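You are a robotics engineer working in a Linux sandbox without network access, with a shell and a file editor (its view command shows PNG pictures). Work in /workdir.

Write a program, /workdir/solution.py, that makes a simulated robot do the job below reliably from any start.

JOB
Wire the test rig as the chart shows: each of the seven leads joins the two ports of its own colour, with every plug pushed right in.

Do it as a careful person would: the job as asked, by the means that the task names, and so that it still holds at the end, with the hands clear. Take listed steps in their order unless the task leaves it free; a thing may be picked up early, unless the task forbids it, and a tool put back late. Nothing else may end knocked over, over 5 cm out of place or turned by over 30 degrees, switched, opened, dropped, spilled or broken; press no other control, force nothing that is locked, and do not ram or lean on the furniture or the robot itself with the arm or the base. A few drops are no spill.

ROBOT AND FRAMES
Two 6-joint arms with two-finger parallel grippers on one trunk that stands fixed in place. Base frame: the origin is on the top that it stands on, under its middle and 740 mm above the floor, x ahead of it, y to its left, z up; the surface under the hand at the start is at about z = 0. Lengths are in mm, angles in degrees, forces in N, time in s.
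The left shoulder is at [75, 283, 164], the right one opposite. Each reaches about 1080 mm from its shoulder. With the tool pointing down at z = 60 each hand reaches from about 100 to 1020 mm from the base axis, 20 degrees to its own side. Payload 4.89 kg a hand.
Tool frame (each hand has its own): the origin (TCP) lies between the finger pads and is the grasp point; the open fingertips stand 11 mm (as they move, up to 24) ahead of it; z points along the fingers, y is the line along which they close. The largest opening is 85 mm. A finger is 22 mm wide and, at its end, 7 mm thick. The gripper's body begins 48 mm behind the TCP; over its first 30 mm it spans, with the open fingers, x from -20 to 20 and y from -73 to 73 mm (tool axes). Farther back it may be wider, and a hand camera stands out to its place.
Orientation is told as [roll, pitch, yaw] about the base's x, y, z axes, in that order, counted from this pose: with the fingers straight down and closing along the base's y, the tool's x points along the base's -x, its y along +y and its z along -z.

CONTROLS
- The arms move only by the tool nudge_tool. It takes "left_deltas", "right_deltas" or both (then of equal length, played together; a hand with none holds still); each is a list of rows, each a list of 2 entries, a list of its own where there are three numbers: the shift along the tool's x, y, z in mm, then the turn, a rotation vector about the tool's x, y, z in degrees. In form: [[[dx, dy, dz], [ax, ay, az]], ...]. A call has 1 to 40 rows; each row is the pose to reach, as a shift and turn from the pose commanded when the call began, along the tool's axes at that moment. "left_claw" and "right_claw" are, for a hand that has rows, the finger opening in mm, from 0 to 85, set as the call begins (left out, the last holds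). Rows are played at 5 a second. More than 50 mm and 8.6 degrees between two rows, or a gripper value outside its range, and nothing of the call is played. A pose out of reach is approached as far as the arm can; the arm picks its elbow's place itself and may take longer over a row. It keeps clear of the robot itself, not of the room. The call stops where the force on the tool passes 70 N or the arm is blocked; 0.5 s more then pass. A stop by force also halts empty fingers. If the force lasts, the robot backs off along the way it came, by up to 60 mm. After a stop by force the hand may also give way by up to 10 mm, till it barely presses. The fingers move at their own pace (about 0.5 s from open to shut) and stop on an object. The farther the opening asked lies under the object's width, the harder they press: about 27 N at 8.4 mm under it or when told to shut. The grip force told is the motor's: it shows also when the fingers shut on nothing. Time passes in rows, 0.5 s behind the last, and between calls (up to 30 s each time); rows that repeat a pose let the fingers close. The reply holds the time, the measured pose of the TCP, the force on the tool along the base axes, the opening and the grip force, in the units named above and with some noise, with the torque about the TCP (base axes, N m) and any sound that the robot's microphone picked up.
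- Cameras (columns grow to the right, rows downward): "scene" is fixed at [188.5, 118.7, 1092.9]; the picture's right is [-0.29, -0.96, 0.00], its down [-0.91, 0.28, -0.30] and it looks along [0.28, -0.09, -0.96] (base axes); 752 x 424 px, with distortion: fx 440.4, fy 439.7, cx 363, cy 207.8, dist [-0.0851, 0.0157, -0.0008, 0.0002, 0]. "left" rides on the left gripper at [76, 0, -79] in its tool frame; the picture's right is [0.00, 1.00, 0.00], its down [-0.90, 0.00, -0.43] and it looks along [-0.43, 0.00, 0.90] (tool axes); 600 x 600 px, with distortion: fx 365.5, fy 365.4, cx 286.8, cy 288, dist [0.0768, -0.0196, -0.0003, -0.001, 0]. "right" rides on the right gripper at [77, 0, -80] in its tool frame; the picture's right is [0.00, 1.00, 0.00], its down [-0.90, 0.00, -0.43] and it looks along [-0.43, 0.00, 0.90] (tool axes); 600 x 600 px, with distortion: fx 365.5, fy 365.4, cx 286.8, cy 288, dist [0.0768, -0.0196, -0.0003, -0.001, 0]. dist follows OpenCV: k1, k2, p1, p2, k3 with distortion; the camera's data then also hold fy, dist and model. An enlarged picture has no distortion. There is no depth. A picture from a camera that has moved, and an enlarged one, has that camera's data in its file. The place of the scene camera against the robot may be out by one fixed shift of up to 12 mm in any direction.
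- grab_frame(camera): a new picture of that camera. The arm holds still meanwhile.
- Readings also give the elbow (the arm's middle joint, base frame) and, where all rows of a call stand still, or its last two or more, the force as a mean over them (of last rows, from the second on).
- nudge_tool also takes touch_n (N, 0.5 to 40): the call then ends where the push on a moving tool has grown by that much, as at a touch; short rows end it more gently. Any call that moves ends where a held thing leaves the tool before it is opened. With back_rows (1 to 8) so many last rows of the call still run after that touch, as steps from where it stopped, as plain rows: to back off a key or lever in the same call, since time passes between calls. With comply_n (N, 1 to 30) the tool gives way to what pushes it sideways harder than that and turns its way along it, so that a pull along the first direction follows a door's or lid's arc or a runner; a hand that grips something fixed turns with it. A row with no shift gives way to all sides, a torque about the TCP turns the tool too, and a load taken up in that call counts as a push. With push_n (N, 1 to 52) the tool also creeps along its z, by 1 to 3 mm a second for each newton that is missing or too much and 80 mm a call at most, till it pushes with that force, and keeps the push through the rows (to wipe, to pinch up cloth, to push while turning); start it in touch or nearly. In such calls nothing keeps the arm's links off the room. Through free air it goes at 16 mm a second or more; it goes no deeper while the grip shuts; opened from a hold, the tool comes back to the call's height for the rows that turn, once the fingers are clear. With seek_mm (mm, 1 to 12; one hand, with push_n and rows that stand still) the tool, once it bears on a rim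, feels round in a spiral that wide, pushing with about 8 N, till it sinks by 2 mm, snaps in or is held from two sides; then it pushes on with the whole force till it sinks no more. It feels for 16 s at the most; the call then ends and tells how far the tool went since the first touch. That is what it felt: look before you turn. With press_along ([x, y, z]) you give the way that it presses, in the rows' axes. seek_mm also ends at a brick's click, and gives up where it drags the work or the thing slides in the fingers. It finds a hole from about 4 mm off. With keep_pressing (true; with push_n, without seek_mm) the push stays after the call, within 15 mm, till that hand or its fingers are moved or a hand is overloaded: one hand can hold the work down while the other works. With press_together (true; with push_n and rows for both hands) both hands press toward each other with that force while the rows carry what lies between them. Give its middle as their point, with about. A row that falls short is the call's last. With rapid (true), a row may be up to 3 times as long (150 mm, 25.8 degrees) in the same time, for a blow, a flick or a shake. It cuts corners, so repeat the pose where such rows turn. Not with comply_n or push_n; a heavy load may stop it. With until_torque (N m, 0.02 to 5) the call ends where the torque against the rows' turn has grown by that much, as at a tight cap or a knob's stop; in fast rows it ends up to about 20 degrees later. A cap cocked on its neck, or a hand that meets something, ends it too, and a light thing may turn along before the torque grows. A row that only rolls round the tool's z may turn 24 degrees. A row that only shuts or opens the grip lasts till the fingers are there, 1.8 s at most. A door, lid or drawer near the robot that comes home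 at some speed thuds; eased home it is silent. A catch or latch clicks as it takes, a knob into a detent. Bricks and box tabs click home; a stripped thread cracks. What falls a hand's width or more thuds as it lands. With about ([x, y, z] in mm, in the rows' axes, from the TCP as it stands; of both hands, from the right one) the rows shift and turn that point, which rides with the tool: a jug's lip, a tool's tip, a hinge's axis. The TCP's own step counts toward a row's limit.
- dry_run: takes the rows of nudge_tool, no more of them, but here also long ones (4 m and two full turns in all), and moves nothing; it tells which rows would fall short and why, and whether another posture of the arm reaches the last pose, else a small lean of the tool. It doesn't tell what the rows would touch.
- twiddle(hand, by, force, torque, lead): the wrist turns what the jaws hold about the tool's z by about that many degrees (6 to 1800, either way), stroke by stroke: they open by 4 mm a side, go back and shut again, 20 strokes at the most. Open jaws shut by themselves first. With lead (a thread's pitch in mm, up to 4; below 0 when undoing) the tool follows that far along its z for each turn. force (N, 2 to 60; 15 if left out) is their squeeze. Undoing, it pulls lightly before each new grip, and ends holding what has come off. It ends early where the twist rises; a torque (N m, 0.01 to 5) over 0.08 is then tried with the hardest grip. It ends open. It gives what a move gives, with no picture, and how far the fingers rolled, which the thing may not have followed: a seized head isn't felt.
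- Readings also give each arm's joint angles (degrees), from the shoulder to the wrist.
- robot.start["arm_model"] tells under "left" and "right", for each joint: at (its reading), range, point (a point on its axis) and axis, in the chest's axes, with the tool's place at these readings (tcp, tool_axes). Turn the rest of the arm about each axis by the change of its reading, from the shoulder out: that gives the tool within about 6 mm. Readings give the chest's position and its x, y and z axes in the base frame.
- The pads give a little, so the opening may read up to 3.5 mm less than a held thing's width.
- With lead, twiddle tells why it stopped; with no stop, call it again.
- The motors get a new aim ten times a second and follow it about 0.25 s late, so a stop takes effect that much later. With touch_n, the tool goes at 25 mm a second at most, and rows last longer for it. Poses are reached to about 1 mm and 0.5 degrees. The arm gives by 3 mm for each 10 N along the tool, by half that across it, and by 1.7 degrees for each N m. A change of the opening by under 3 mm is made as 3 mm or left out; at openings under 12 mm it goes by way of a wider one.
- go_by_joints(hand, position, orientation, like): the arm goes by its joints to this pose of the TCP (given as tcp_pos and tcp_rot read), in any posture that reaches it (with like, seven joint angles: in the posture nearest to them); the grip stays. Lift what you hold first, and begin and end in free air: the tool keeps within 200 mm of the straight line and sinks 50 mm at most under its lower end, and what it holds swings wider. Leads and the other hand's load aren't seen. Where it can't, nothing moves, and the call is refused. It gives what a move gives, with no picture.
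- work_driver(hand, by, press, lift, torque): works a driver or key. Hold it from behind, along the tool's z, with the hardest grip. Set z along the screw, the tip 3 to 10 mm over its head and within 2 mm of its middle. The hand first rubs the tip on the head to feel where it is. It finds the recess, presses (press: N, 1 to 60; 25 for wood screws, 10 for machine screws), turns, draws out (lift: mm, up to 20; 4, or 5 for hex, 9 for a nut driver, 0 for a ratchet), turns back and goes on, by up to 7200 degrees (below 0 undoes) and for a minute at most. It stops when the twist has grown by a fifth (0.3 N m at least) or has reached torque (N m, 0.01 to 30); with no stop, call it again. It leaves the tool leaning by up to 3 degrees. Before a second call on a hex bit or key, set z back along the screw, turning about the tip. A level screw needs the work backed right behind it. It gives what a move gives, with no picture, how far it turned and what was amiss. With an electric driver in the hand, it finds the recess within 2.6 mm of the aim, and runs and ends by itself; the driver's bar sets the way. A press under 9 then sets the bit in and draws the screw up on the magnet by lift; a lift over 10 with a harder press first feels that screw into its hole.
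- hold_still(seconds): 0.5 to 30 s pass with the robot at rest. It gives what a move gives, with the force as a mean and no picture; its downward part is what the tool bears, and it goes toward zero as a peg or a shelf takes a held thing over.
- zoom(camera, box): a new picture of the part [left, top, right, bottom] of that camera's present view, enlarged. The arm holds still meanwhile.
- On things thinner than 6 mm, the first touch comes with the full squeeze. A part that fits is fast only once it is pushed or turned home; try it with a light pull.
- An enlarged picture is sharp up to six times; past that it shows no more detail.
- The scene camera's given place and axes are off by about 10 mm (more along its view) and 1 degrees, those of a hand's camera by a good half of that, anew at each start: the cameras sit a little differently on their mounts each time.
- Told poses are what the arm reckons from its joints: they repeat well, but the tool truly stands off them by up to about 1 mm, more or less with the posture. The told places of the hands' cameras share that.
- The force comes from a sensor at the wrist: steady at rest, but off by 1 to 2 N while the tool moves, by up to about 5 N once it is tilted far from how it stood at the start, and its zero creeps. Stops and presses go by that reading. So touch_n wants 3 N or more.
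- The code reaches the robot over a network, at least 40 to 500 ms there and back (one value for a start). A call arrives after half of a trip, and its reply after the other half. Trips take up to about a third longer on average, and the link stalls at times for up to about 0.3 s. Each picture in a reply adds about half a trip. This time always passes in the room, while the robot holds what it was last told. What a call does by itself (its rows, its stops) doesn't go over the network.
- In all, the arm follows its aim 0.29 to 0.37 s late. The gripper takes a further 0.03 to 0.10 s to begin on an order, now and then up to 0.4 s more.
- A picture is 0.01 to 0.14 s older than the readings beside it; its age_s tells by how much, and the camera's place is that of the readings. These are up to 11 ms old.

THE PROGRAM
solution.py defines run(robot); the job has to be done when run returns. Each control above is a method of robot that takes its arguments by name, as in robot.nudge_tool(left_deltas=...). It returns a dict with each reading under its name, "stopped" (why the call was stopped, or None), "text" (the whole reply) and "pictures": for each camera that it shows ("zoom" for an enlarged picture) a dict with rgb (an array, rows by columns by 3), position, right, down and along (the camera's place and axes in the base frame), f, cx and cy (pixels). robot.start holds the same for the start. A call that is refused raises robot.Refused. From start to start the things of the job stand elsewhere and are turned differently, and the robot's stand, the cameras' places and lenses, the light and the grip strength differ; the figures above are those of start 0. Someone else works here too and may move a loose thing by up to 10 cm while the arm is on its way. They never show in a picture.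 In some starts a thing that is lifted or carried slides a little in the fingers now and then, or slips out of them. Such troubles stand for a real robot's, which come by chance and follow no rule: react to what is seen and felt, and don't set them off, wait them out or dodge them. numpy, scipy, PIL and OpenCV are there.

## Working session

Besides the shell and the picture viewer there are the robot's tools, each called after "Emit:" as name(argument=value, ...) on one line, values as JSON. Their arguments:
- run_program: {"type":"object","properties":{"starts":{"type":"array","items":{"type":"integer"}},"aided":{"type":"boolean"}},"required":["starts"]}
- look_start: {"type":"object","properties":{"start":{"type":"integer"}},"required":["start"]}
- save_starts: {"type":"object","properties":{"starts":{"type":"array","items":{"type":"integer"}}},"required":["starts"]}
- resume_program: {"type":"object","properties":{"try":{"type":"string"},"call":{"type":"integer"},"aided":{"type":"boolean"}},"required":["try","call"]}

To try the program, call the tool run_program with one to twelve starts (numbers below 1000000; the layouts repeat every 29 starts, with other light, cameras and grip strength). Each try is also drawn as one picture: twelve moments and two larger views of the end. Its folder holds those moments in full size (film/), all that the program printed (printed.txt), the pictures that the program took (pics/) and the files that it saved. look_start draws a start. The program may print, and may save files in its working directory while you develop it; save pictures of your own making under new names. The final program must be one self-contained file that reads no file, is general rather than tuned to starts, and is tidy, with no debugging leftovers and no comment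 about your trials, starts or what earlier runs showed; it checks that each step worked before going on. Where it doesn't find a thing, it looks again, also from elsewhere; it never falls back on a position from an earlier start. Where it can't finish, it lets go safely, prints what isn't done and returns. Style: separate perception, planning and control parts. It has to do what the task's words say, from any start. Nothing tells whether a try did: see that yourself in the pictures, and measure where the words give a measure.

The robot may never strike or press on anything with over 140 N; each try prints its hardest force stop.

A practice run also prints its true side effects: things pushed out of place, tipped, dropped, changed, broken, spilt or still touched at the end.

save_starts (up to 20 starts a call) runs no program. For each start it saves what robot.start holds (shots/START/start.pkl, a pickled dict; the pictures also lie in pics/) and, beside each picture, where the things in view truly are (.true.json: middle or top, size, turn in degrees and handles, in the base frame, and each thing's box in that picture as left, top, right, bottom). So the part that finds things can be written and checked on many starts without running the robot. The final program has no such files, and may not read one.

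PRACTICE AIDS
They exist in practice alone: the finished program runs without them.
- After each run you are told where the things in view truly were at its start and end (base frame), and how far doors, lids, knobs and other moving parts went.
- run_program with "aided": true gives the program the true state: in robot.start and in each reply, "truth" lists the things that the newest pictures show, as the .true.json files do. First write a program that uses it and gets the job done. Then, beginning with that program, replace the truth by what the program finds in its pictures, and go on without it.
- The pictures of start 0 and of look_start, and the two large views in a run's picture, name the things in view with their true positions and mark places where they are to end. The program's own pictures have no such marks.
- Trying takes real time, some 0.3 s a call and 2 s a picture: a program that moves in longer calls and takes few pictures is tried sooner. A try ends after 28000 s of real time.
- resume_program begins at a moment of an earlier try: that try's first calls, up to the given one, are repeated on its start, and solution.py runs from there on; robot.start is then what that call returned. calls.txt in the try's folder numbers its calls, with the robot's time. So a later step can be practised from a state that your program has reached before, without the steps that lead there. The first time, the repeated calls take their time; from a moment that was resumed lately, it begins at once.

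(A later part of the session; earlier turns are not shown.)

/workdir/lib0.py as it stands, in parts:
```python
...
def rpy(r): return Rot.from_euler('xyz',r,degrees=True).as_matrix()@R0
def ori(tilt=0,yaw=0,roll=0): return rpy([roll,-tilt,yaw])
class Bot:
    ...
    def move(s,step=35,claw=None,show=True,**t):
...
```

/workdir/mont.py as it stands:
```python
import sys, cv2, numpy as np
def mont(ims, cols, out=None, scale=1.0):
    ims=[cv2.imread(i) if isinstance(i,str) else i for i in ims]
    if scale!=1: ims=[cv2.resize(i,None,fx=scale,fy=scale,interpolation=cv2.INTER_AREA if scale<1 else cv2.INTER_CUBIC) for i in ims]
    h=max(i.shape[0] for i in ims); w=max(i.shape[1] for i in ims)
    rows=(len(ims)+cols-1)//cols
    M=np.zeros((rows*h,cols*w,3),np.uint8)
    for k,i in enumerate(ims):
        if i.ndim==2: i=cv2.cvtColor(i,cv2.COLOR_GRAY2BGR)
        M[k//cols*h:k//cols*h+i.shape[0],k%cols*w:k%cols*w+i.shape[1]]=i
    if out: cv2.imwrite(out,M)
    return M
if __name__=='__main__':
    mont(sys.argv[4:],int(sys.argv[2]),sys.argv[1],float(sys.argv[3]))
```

```bash
cd /workdir; ls -R runs/003_start0 | head -80; cat runs/003_start0/printed.txt | head -40; cat runs/003_start0/calls.txt; python3 mont.py v/a.png 3 1 $(ls runs/003_start0/pics/*.png | sed -n '4,7p;14,15p');  python3 mont.py v/b.png 3 1 $(ls runs/003_start0/pics/*.png | sed -n '8,13p')
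```

```text
runs/003_start0:
calls.txt
film
film.png
pics
printed.txt
solution.py

runs/003_start0/film:
00_0s.png
01_0s.png
02_5s.png
03_5s.png
04_5s.png
05_5s.png
06_10s.png
07_10s.png
08_10s.png
09_10s.png
10_10s.png
11_10s.png

runs/003_start0/pics:
000_left.json
000_left.png
000_right.json
000_right.png
000_scene.json
000_scene.png
002_left.json
002_left.png
003_right.json
003_right.png
005_left.json
005_left.png
006_right.json
006_right.png
008_zoom.json
008_zoom.png
009_zoom.json
009_zoom.png
010_zoom.json
010_zoom.png
011_zoom.json
011_zoom.png
012_zoom.json
012_zoom.png
013_zoom.json
013_zoom.png
015_left.json
015_left.png
016_right.json
016_right.png
017_scene.json
017_scene.png
2.2 left [399.7, 300.4, 199.9] [0.1, 0.0, 0.0] F [0.0, 0.0, 0.5] M [0.0, 0.0, 0.01] w 85.2 0.0 None [] 1.6s
2.2 right [399.5, -199.7, 199.9] [0.0, -0.1, 0.0] F [0.6, -0.1, 1.0] M [0.0, 0.07, 0.01] w 85.2 0.1 None [] 1.6s
time_s: 2.2
left_tcp_pos: [399.7, 300.4, 199.9]
left_tcp_rot: [0.1, 0.0, 0.0]
left_contact_force: [0.0, 0.0, 0.5]
left_moment: [0.0, 0.0, 0.01]
left_gripper_width: 85.2
left_finger_force: 0.0
left_joint angles: [-2.4, -18.9, 0.0, 127.3, 108.5, 90.1, -2.4]
left_elbow: [-77.0, 406.9, 566.0]
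right_tcp_pos: [399.5, -199.7, 199.9]
right_tcp_rot: [0.0, -0.1, 0.0]
right_contact_force: [0.6, -0.1, 1.0]
right_moment: [0.0, 0.07, 0.01]
right_gripper_width: 85.2
right_finger_force: 0.1
right_joint angles: [13.6, -11.5, 0.0, 122.3, 110.8, 90.0, 13.6]
right_elbow: [-23.9, -433.1, 580.0]
left joints allow a turn about the tool's z of: [170.0, -170.0]
right joints allow a turn about the tool's z of: [160.0, -180.0]
chest position: [-0.2, -0.1, 163.9]
chest axes: [[1.0, 0.0, 0.0], [0.0, 1.0, 0.0], [0.0, 0.0, 1.0]]
0.8930094242095947 taken ['stopped', 'text', 'taken', 'pictures']
4.7 left [440.1, 299.9, 70.1] [0.0, -29.9, 0.0] F [-0.7, -0.1, 0.1] M [0.0, -0.12, 0.03] w 85.2 0.1 None [] 1.2s
4.7 right [440.2, -199.9, 70.3] [-0.1, -29.7, -0.1] F [-0.5, -0.5, -1.4] M [0.08, -0.13, 0.02] w 85.2 0.2 None [] 1.2s
0.8704080581665039 2.03 times; it has an f, cx and cy of its own {'position': array([334.9, 299.3, 100.4]), 'right': array([-1.4e-03,  1.0e+00, -6.0e-04]), 'down': array([0.5659, 0.0012, 0.8245]), 'along': array([ 8.245e-01,  8.000e-04, -5.659e-01]), 'f': 741.3, 'cx': 566.1, 'cy': 374.2, 'age_s': 0.126, 'rgb': (600, 600, 3)}
0.6825165748596191 2.03 times; it has an f, cx and cy of its own {'position': array([334.9, 299.3, 100.4]), 'right': array([-1.4e-03,  1.0e+00, -5.0e-04]), 'down': array([0.566 , 0.0012, 0.8244]), 'along': array([ 8.244e-01,  8.000e-04, -5.660e-01]), 'f': 740.5, 'cx': 273.7, 'cy': 374.1, 'age_s': 0.109, 'rgb': (600, 600, 3)}
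0.641298770904541 2.03 times; it has an f, cx and cy of its own {'position': array([334.9, 299.3, 100.5]), 'right': array([-1.3e-03,  1.0e+00, -5.0e-04]), 'down': array([0.566 , 0.0012, 0.8244]), 'along': array([ 8.244e-01,  8.000e-04, -5.660e-01]), 'f': 741.3, 'cx': -15.5, 'cy': 374.2, 'age_s': 0.128, 'rgb': (600, 600, 3)}
0.6465106010437012 2.03 times; it has an f, cx and cy of its own {'position': array([ 334. , -199.5,  102. ]), 'right': array([ 4.0e-04,  1.0e+00, -1.6e-03]), 'down': array([0.5702, 0.001 , 0.8215]), 'along': array([ 0.8215, -0.0013, -0.5702]), 'f': 741.3, 'cx': 566.1, 'cy': 374.2, 'age_s': 0.131, 'rgb': (600, 600, 3)}
0.6736009120941162 2.03 times; it has an f, cx and cy of its own {'position': array([ 334. , -199.5,  102. ]), 'right': array([ 4.0e-04,  1.0e+00, -1.6e-03]), 'down': array([0.5702, 0.001 , 0.8216]), 'along': array([ 0.8215, -0.0013, -0.5702]), 'f': 740.5, 'cx': 273.7, 'cy': 374.1, 'age_s': 0.118, 'rgb': (600, 600, 3)}
0.6746916770935059 2.03 times; it has an f, cx and cy of its own {'position': array([ 334. , -199.5,  102. ]), 'right': array([ 4.0e-04,  1.0e+00, -1.6e-03]), 'down': array([0.5702, 0.001 , 0.8215]), 'along': array([ 0.8215, -0.0013, -0.5702]), 'f': 741.3, 'cx': -15.5, 'cy': 374.2, 'age_s': 0.114, 'rgb': (600, 600, 3)}
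9.3 left [439.5, 149.5, 70.2] [0.1, -30.0, 0.0] F [-0.9, -0.2, -0.2] M [0.02, -0.16, 0.01] w 85.2 0.0 None [] 1.3s
9.3 right [440.0, -300.0, 69.5] [0.2, -30.2, 0.1] F [-0.4, -0.2, -2.4] M [0.01, -0.16, 0.0] w 85.2 0.0 None [] 1.3s
1 2.2 s nudge_tool
2 2.4 s grab_frame
3 2.7 s grab_frame
4 4.7 s nudge_tool
5 4.9 s grab_frame
6 5.2 s grab_frame
7 5.5 s zoom
8 5.9 s zoom
9 6.2 s zoom
10 6.5 s zoom
11 6.8 s zoom
12 7.2 s zoom
13 9.3 s nudge_tool
14 9.5 s grab_frame
15 9.8 s grab_frame
16 10.1 s grab_frame
```

View /workdir/v/a.png

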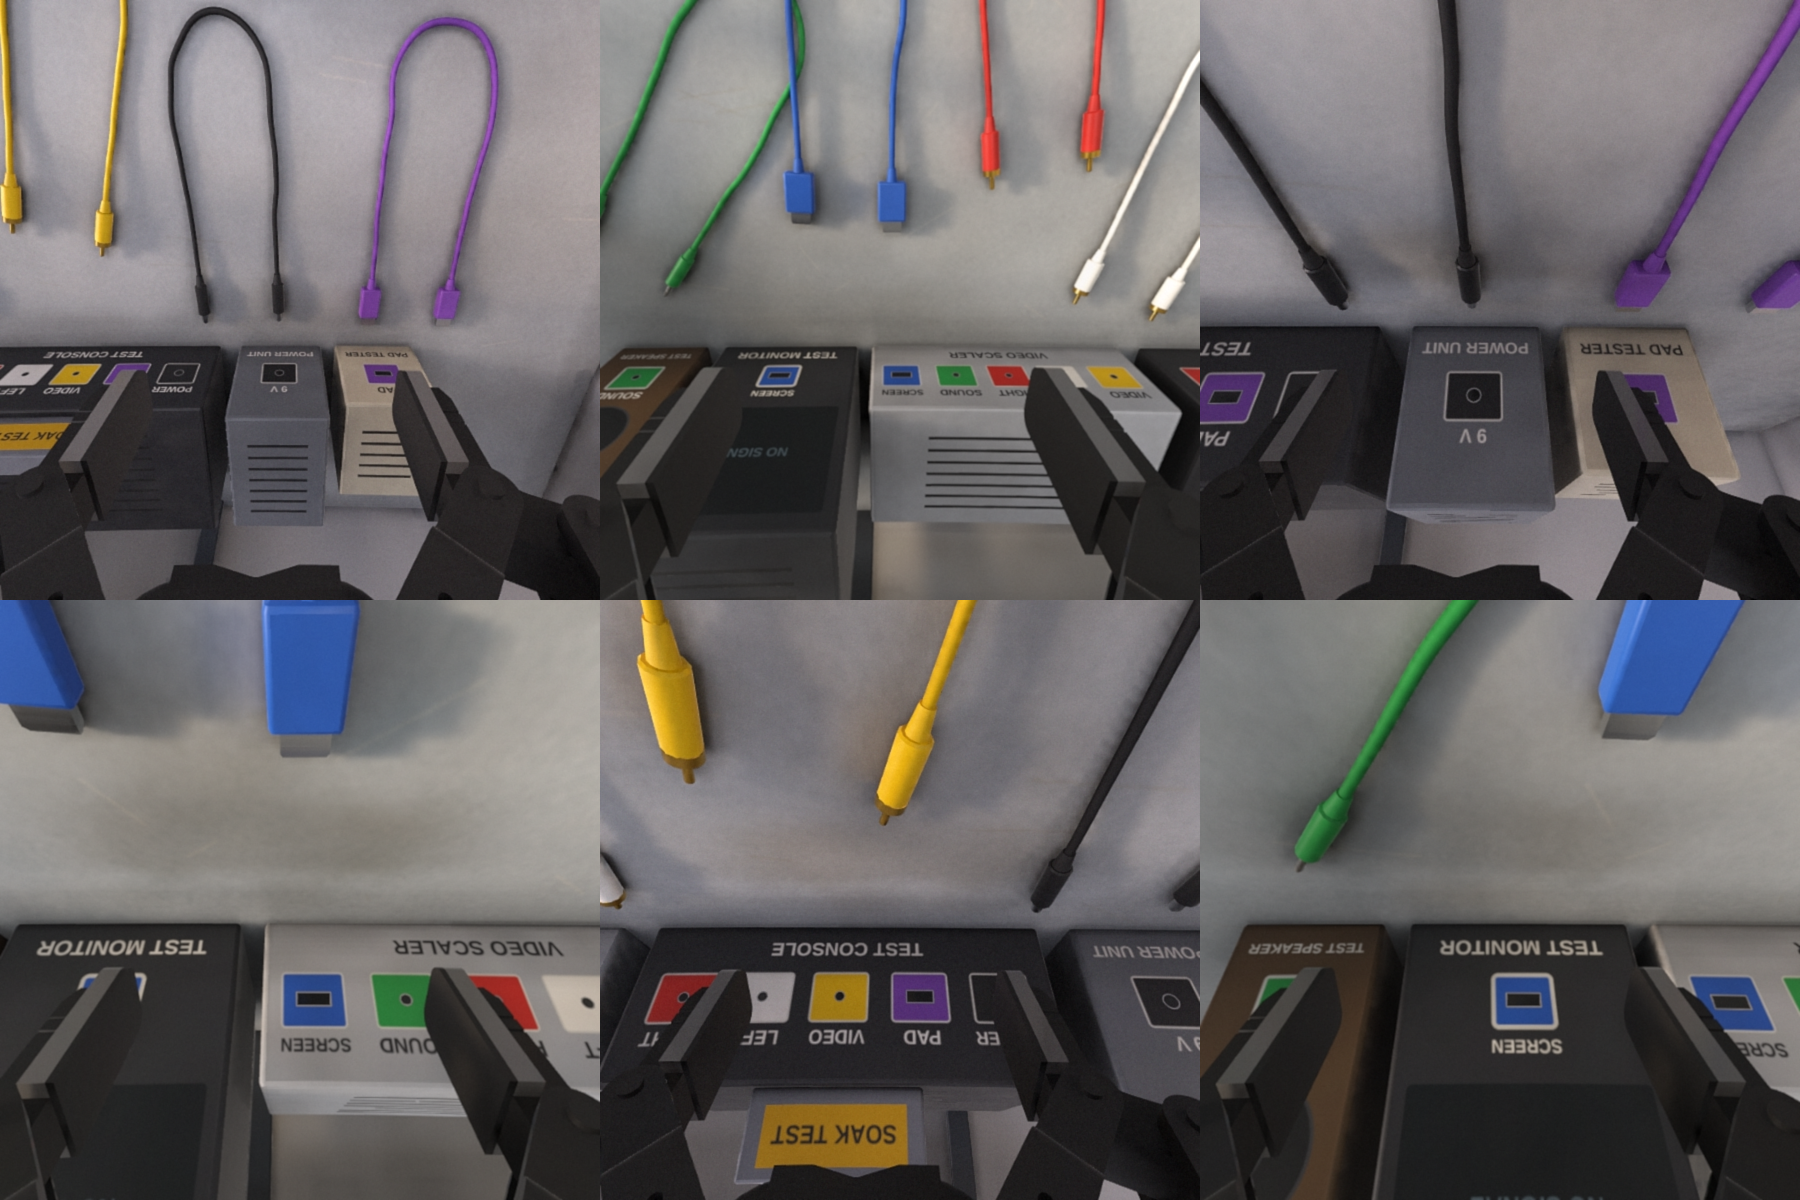

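View /workdir/v/b.png

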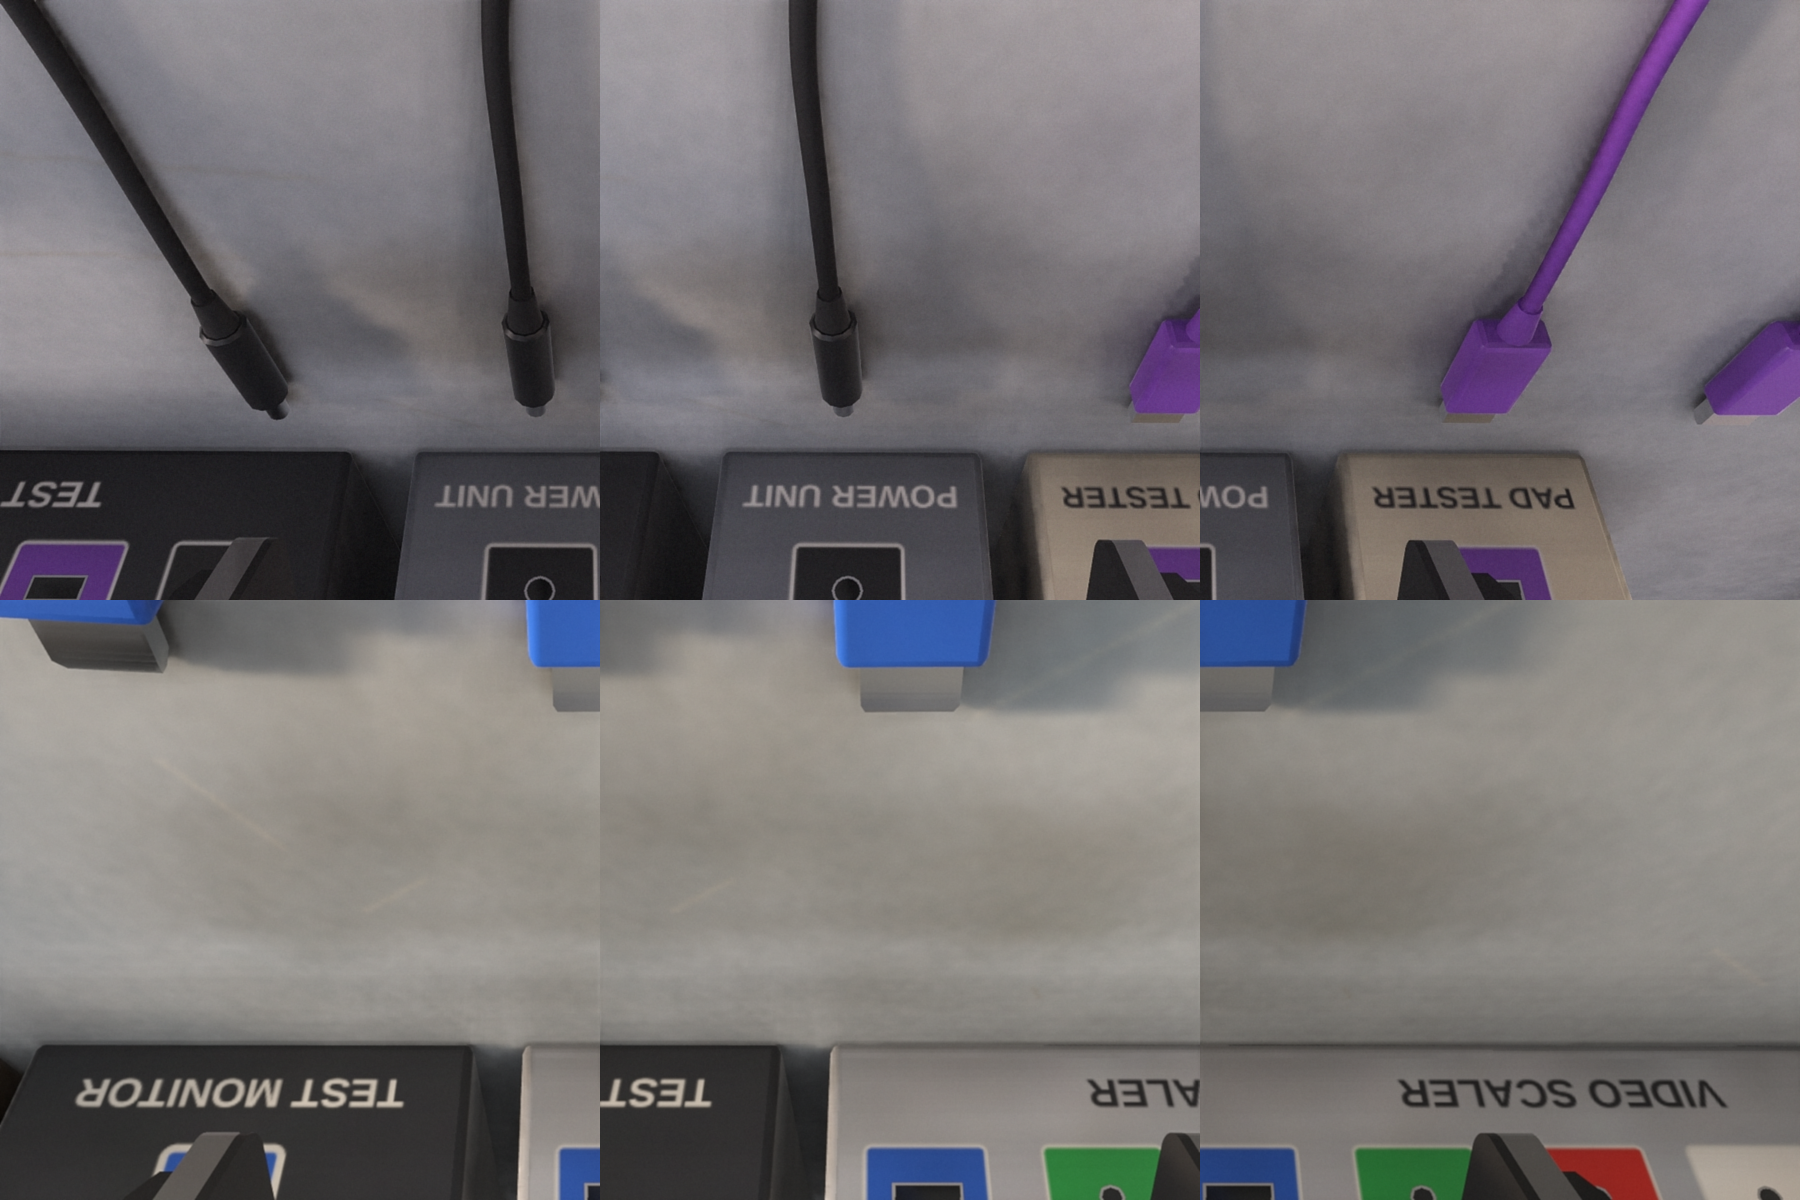

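```bash
cd /workdir; python3 -c "
from mont import *
mont([f'shots/{i}/pics/000_{c}.png' for i in range(1,13) for c in ('left','right')],6,'v/a.png',0.5)
"
cat lib0.py > solution.py; cat >> solution.py <<'E'
def proj(p,P):
    d=np.array(P)-p['position']; z=d@p['along']
    return np.array([p['cx']+p['f']*(d@p['right'])/z,p['cy']+p['f']*(d@p['down'])/z])
def zoom_at(robot,c,P,half,pic):
    u=proj(pic,P); u=np.clip(u,half,600-half)
    return robot.zoom(camera=c,box=[int(u[0]-half),int(u[1]-half),int(u[0]+half),int(u[1]+half)])
def run(robot):
    b=Bot(robot)
    b.move(left=([440,370,120],ori(30)),right=([440,-330,120],ori(30)))
    for yl,yr in [(370,-330),(300,-250),(220,-150),(150,-110),(90,-90)]:
        if yl==90: b.move(left=([440,yl,70],ori(30)),right=([440,-300,70],ori(30)))
        else: b.move(left=([440,yl,70],ori(30)),right=([440,yr,70],ori(30)))
        for c in ['left','right']:
            robot.grab_frame(camera=c)
            robot.zoom(camera=c,box=[200,320,380,500])
    b.move(left=([440,400,120],ori(30)))
    b.move(right=([440,-40,70],ori(30)))
    robot.grab_frame(camera='right');robot.zoom(camera='right',box=[200,320,380,500])
    P={'pur':[463,443,5],'bla':[458,296,5],'yel':[397,160,6],'blu':[382,-196,6],'blu2':[377,-262,6],'gre':[430,-340,5]}
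    b.move(right=([440,-240,150],ori(0)))
    for k,p in P.items():
        h='left' if p[1]>0 else 'right'
        b.move(**{h:([p[0]+ (76 if p[0]<400 else 10),p[1],150 if p[0]<400 else 60],ori(0))})
        pic=robot.grab_frame(camera=h)['pictures'][h]
        zoom_at(robot,h,p,60,pic)
        b.move(**{h:([400,p[1],160],ori(0))})
    b.move(right=([300,-230,200],ori(0,-85)))
    b.move(right=([290,-230,200],ori(0,-170)))
    b.move(right=([370,-230,170],ori(0,-170)))
    pic=robot.grab_frame(camera='right')['pictures']['right']
    b.move(right=([380,-230,50],ori(0,-170)))
    pic=robot.grab_frame(camera='right')['pictures']['right']
    zoom_at(robot,'right',[400,-196,6],50,pic);zoom_at(robot,'right',[396,-262,6],50,pic)
    robot.grab_frame(camera='scene')
E
```

```text
(no output)
```

View /workdir/v/a.png

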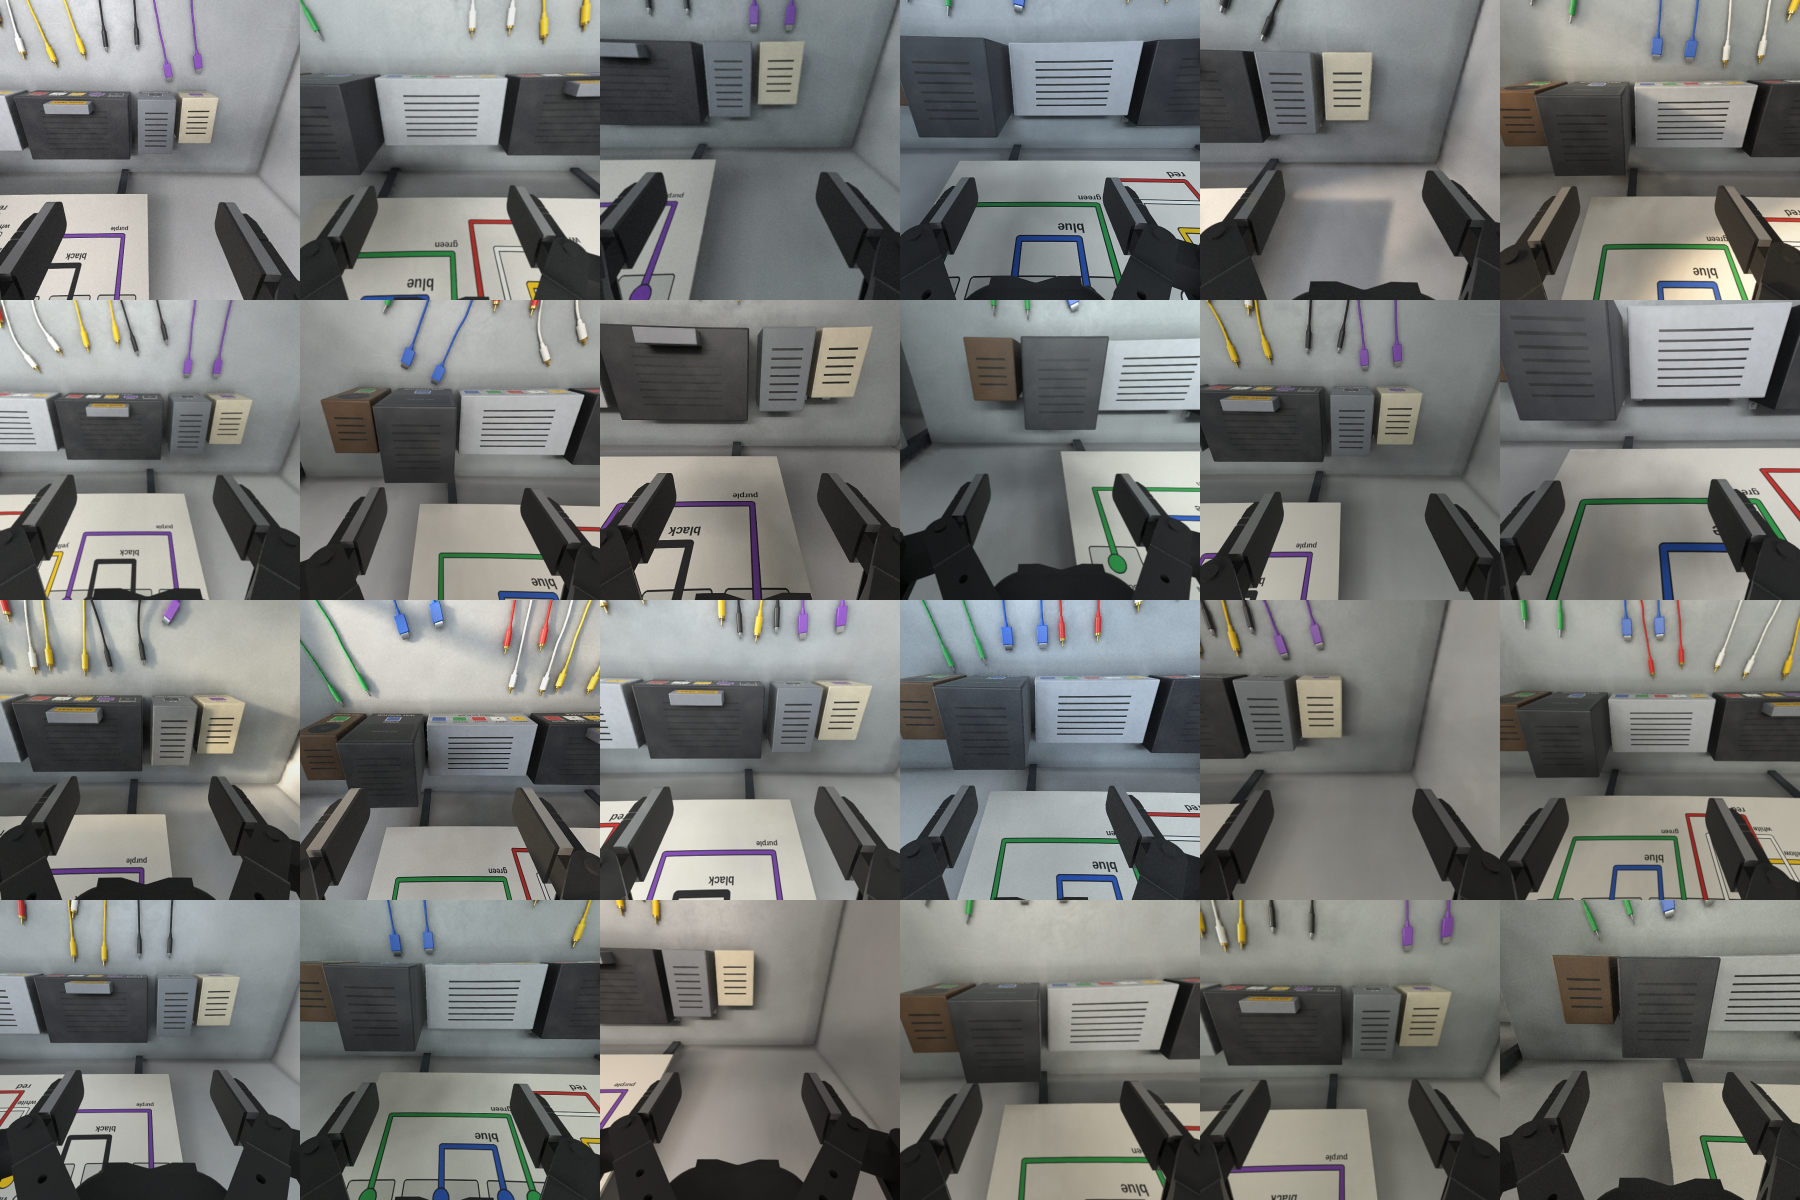

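Emit:
run_program(starts=[0])

```text
start 0: the program ran to its end; ended at 58 s after 64 calls; force stops 0; side effects: none; picture: runs/004_start0/film.png
truly, at the start (base frame, mm): purple rig lead middle [346.0, 410.0, 2.0]; purple rig plug middle [463.0, 443.0, 5.0], turned -90.0 degrees; purple rig plug middle [462.0, 377.0, 5.0], turned -90.0 degrees; black rig lead middle [342.0, 260.0, 3.0]; black rig plug middle [458.0, 296.0, 5.0], turned -88.0 degrees; black rig plug middle [460.0, 230.0, 5.0], turned -88.0 degrees; yellow rig lead middle [275.0, 161.0, 3.0]; yellow rig plug middle [397.0, 160.0, 6.0], turned -106.0 degrees; yellow rig plug middle [378.0, 96.0, 6.0], turned -106.0 degrees; white rig lead middle [336.0, 21.0, 3.0]; white rig plug middle [458.0, 26.0, 6.0], turned -103.0 degrees; white rig plug middle [442.0, -39.0, 6.0], turned -103.0 degrees; red rig lead middle [229.0, -114.0, 3.0]; red rig plug middle [339.0, -61.0, 6.0], turned -80.0 degrees; red rig plug middle [350.0, -126.0, 6.0], turned -80.0 degrees; blue rig lead middle [262.0, -222.0, 4.0]
truly, at the end (base frame, mm): purple rig lead middle [346.0, 410.0, 2.0]; purple rig plug middle [462.0, 377.0, 5.0], turned -90.0 degrees; black rig lead middle [342.0, 260.0, 3.0]; black rig plug middle [458.0, 296.0, 5.0], turned -88.0 degrees; black rig plug middle [460.0, 230.0, 5.0], turned -88.0 degrees; yellow rig lead middle [275.0, 161.0, 3.0]; yellow rig plug middle [397.0, 160.0, 6.0], turned -106.0 degrees; yellow rig plug middle [378.0, 96.0, 6.0], turned -106.0 degrees; white rig lead middle [336.0, 21.0, 3.0]; white rig plug middle [458.0, 26.0, 6.0], turned -103.0 degrees; white rig plug middle [442.0, -39.0, 6.0], turned -103.0 degrees; red rig lead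 middle [229.0, -114.0, 3.0]; red rig plug middle [339.0, -61.0, 6.0], turned -80.0 degrees; red rig plug middle [350.0, -126.0, 6.0], turned -80.0 degrees; blue rig lead middle [262.0, -222.0, 4.0]; blue rig plug middle [382.0, -194.0, 5.0], turned -89.0 degrees
2, -0.9, -1.0] M [0.12, -0.03, 0.05] w 85.2 0.0 None [] 0.8s
15.1 left [439.7, 90.5, 70.2] [-0.2, -30.2, -0.2] F [-0.6, 0.1, -0.4] M [0.0, -0.13, 0.0] w 85.2 0.0 None [] 1.4s
15.1 right [439.7, -300.6, 68.9] [0.5, -30.1, -0.1] F [0.4, -0.4, -1.9] M [0.05, -0.04, 0.02] w 85.2 0.1 None [] 1.4s
19.0 left [440.1, 400.0, 119.3] [-0.2, -29.9, -0.1] F [-0.8, -0.5, -0.6] M [0.07, -0.18, 0.05] w 85.2 0.0 None [] 1.8s
21.5 right [440.6, -39.4, 69.4] [0.0, -30.1, -0.2] F [0.1, -1.4, -2.2] M [0.16, -0.12, 0.1] w 85.2 0.1 None [] 2.0s
24.4 right [439.9, -240.3, 150.5] [0.3, 0.1, -0.2] F [0.9, -0.4, -0.1] M [0.05, 0.15, -0.01] w 85.2 0.1 None [] 1.6s
26.2 left [473.3, 442.9, 59.8] [-0.4, 0.0, -0.1] F [-0.3, 0.3, 0.3] M [-0.05, -0.07, 0.01] w 85.2 0.1 None [] 1.6s
28.5 left [399.2, 442.3, 159.5] [0.3, -0.2, 0.4] F [0.4, 0.2, 0.2] M [-0.02, 0.07, 0.01] w 85.2 0.0 None [] 1.2s
30.5 left [467.2, 295.4, 60.3] [0.1, 0.1, -0.1] F [-0.8, 0.4, 0.2] M [-0.06, -0.12, 0.0] w 85.2 0.1 None [] 1.4s
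32.8 left [400.3, 297.0, 160.0] [-0.1, -0.1, -0.1] F [-0.2, 0.2, -0.3] M [-0.02, -0.03, 0.0] w 85.2 0.0 None [] 1.2s
34.6 left [473.5, 159.3, 149.7] [0.1, 0.1, -0.1] F [0.0, 0.7, 0.0] M [-0.09, 0.0, -0.01] w 85.2 0.1 None [] 1.1s
36.7 left [400.0, 160.3, 160.1] [-0.1, -0.1, -0.1] F [0.1, 0.4, 0.3] M [-0.06, 0.01, -0.01] w 85.2 0.1 None [] 1.0s
37.9 right [457.6, -195.6, 148.9] [-0.1, 0.2, 0.3] F [0.1, -0.5, 0.9] M [0.06, 0.02, 0.02] w 85.2 0.1 None [] 1.1s
39.8 right [400.3, -196.4, 160.6] [0.1, -0.4, -0.2] F [1.3, -0.1, -0.3] M [0.0, 0.21, 0.0] w 85.2 0.2 None [] 0.9s
41.2 right [454.1, -261.6, 149.9] [-0.1, 0.2, -0.1] F [0.6, -0.3, 0.3] M [0.03, 0.08, 0.01] w 85.2 0.1 None [] 0.9s
43.0 right [399.0, -262.4, 159.9] [-0.2, -0.1, 0.4] F [1.0, 0.2, 0.3] M [-0.03, 0.15, 0.02] w 85.2 0.1 None [] 0.9s
44.7 right [439.3, -339.5, 59.5] [0.4, 0.1, -0.1] F [0.2, -0.1, 1.0] M [0.0, 0.04, 0.02] w 85.2 0.1 None [] 1.5s
47.0 right [399.8, -339.9, 159.9] [-0.2, -0.2, -0.1] F [0.3, -0.6, 0.1] M [0.07, 0.07, -0.01] w 85.2 0.1 None [] 1.2s
50.4 right [300.5, -229.4, 200.6] [-0.3, -0.2, -85.0] F [0.3, -0.7, -0.4] M [0.09, 0.07, 0.0] w 85.2 0.1 None [] 2.2s
53.8 right [291.6, -231.3, 200.3] [-0.2, 0.0, -163.5] F [0.9, -0.1, 0.1] M [0.01, 0.16, 0.01] w 85.2 0.0 None [] 2.6s
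55.1 right [318.2, -233.3, 189.9] [-0.7, 0.3, -164.9] F [0.1, -0.7, 0.4] M [0.07, 0.03, -0.01] w 85.2 0.1 None [] 0.9s
56.6 right [334.1, -234.8, 152.9] [-0.9, -0.1, -165.9] F [-0.2, -0.5, 0.8] M [0.04, -0.02, 0.0] w 85.2 0.1 None [] 1.0s
```

```bash
cd /workdir; python3 -c "
from lib0 import *
import pickle
np.set_printoptions(precision=2,suppress=True,linewidth=200)
for i in range(14):
    s=pickle.load(open(f'shots/{i}/start.pkl','rb'))
    for h in ('left','right'):
        p=s['pictures'][h];R=rpy(s[h+'_tcp_rot'])
        print(i,h,R.T@(p['position']-s[h+'_tcp_pos']),R.T@p['along']*100,R.T@p['right']*100,p['f'],p['fy'],p['cx'],p['cy'],p['dist']*100,p['rgb'].shape)
"; ls runs/004_start0/pics/*.png | xargs -n1 basename | tr '\n' ' '; python3 mont.py v/a.png 4 0.75 $(ls runs/004_start0/pics/*zoom.png | head -11); python3 mont.py v/b.png 4 0.75 $(ls runs/004_start0/pics/*zoom.png | tail -8)  $(ls runs/004_start0/pics/*right.png | tail -2) $(ls runs/004_start0/pics/*scene.png | tail -1)
```

```text
0 left [ 76.1  -0.4 -79.4] [-42.98   0.1   90.29] [  0.09 100.    -0.08] 365.5 365.4 286.8 288.0 [ 7.68 -1.96 -0.03 -0.1   0.  ] (600, 600, 3)
0 right [ 76.6   0.5 -80. ] [-43.02   0.09  90.27] [  0.13 100.    -0.04] 365.5 365.4 286.8 288.0 [ 7.68 -1.96 -0.03 -0.1   0.  ] (600, 600, 3)
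1 left [ 77.4    0.54 -80.2 ] [-43.01  -0.04  90.28] [  0.05 100.     0.05] 365.5 365.4 286.8 288.0 [ 7.68 -1.96 -0.03 -0.1   0.  ] (600, 600, 3)
1 right [ 77.16  -0.17 -80.13] [-42.98   0.04  90.3 ] [ -0.06 100.    -0.09] 365.5 365.4 286.8 288.0 [ 7.68 -1.96 -0.03 -0.1   0.  ] (600, 600, 3)
2 left [ 78.1  -0.5 -78.9] [-43.13  -0.12  90.23] [  0.01 100.     0.14] 365.5 365.4 286.8 288.0 [ 7.68 -1.96 -0.03 -0.1   0.  ] (600, 600, 3)
2 right [ 76.7   0.1 -80.1] [-43.09  -0.1   90.24] [  0.01 100.     0.12] 365.5 365.4 286.8 288.0 [ 7.68 -1.96 -0.03 -0.1   0.  ] (600, 600, 3)
3 left [ 77.7   -0.38 -79.9 ] [-42.96   0.16  90.31] [  0.   100.    -0.17] 365.5 365.4 286.8 288.0 [ 7.68 -1.96 -0.03 -0.1   0.  ] (600, 600, 3)
3 right [ 77.3   0.2 -80.3] [-43.07   0.05  90.25] [ -0.12 100.    -0.1 ] 365.5 365.4 286.8 288.0 [ 7.68 -1.96 -0.03 -0.1   0.  ] (600, 600, 3)
4 left [ 77.5   0.7 -79.8] [-43.03  -0.17  90.28] [ -0.06 100.     0.15] 365.5 365.4 286.8 288.0 [ 7.68 -1.96 -0.03 -0.1   0.  ] (600, 600, 3)
4 right [ 77.04   0.   -80.27] [-43.1   -0.06  90.23] [ -0.06 100.     0.04] 365.5 365.4 286.8 288.0 [ 7.68 -1.96 -0.03 -0.1   0.  ] (600, 600, 3)
5 left [ 77.28   0.33 -79.53] [-43.04  -0.05  90.25] [  0.11 100.     0.12] 365.5 365.4 286.8 288.0 [ 7.68 -1.96 -0.03 -0.1   0.  ] (600, 600, 3)
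5 right [ 76.86  -0.1  -80.33] [-43.    -0.04  90.29] [ -0.04 100.     0.03] 365.5 365.4 286.8 288.0 [ 7.68 -1.96 -0.03 -0.1   0.  ] (600, 600, 3)
6 left [ 77.6  -0.7 -79.8] [-43.01   0.02  90.28] [  0.1  100.     0.03] 365.5 365.4 286.8 288.0 [ 7.68 -1.96 -0.03 -0.1   0.  ] (600, 600, 3)
6 right [ 76.8   -0.06 -80.3 ] [-43.    -0.06  90.29] [  0.11 100.     0.1 ] 365.5 365.4 286.8 288.0 [ 7.68 -1.96 -0.03 -0.1   0.  ] (600, 600, 3)
7 left [ 76.86  -0.98 -79.83] [-43.09   0.17  90.24] [ -0.04 100.    -0.21] 365.5 365.4 286.8 288.0 [ 7.68 -1.96 -0.03 -0.1   0.  ] (600, 600, 3)
7 right [ 76.76  -0.17 -80.23] [-42.98   0.03  90.29] [ -0.1  100.    -0.09] 365.5 365.4 286.8 288.0 [ 7.68 -1.96 -0.03 -0.1   0.  ] (600, 600, 3)
8 left [ 75.96   0.2  -79.93] [-42.99   0.    90.29] [  0.01 100.     0.01] 365.5 365.4 286.8 288.0 [ 7.68 -1.96 -0.03 -0.1   0.  ] (600, 600, 3)
8 right [ 77.    0.2 -80.4] [-43.08   0.03  90.24] [  0.02 100.    -0.02] 365.5 365.4 286.8 288.0 [ 7.68 -1.96 -0.03 -0.1   0.  ] (600, 600, 3)
9 left [ 76.4   0.6 -79.8] [-42.99  -0.05  90.29] [  0.07 100.     0.09] 365.5 365.4 286.8 288.0 [ 7.68 -1.96 -0.03 -0.1   0.  ] (600, 600, 3)
9 right [ 77.2   0.1 -80.3] [-43.02  -0.08  90.28] [  0.   100.     0.09] 365.5 365.4 286.8 288.0 [ 7.68 -1.96 -0.03 -0.1   0.  ] (600, 600, 3)
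10 left [ 77.3  -0.4 -80.1] [-42.97   0.13  90.29] [  0.02 100.    -0.14] 365.5 365.4 286.8 288.0 [ 7.68 -1.96 -0.03 -0.1   0.  ] (600, 600, 3)
10 right [ 77.    -0.27 -80.3 ] [-43.02   0.12  90.27] [  0.12 100.    -0.08] 365.5 365.4 286.8 288.0 [ 7.68 -1.96 -0.03 -0.1   0.  ] (600, 600, 3)
11 left [ 76.04  -0.4  -79.27] [-42.91  -0.24  90.33] [  0.05 100.     0.29] 365.5 365.4 286.8 288.0 [ 7.68 -1.96 -0.03 -0.1   0.  ] (600, 600, 3)
11 right [ 77.2   0.1 -80. ] [-42.86  -0.19  90.35] [  0.06 100.     0.24] 365.5 365.4 286.8 288.0 [ 7.68 -1.96 -0.03 -0.1   0.  ] (600, 600, 3)
12 left [ 76.26  -0.37 -80.03] [-42.9    0.06  90.33] [  0.04 100.    -0.05] 365.5 365.4 286.8 288.0 [ 7.68 -1.96 -0.03 -0.1   0.  ] (600, 600, 3)
12 right [ 76.8  -0.1 -80. ] [-42.99   0.09  90.29] [  0.15 100.    -0.04] 365.5 365.4 286.8 288.0 [ 7.68 -1.96 -0.03 -0.1   0.  ] (600, 600, 3)
13 left [ 76.7    0.57 -80.2 ] [-43.01  -0.28  90.27] [ -0.21 100.     0.21] 365.5 365.4 286.8 288.0 [ 7.68 -1.96 -0.03 -0.1   0.  ] (600, 600, 3)
13 right [ 77.    -0.23 -80.2 ] [-42.99  -0.18  90.28] [ -0.14 100.     0.15] 365.5 365.4 286.8 288.0 [ 7.68 -1.96 -0.03 -0.1   0.  ] (600, 600, 3)
000_left.png 000_right.png 000_scene.png 003_left.png 004_zoom.png 005_right.png 006_zoom.png 009_left.png 010_zoom.png 011_right.png 012_zoom.png 014_left.png 015_zoom.png 016_right.png 017_zoom.png 020_left.png 021_zoom.png 022_right.png 023_zoom.png 025_left.png 026_zoom.png 027_right.png 028_zoom.png 032_right.png 033_zoom.png 037_left.png 038_zoom.png 042_left.png 043_zoom.png 046_left.png 047_zoom.png 051_right.png 052_zoom.png 055_right.png 056_zoom.png 060_right.png 061_zoom.png 067_right.png 070_right.png 071_zoom.png 072_zoom.png 073_scene.png 
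```

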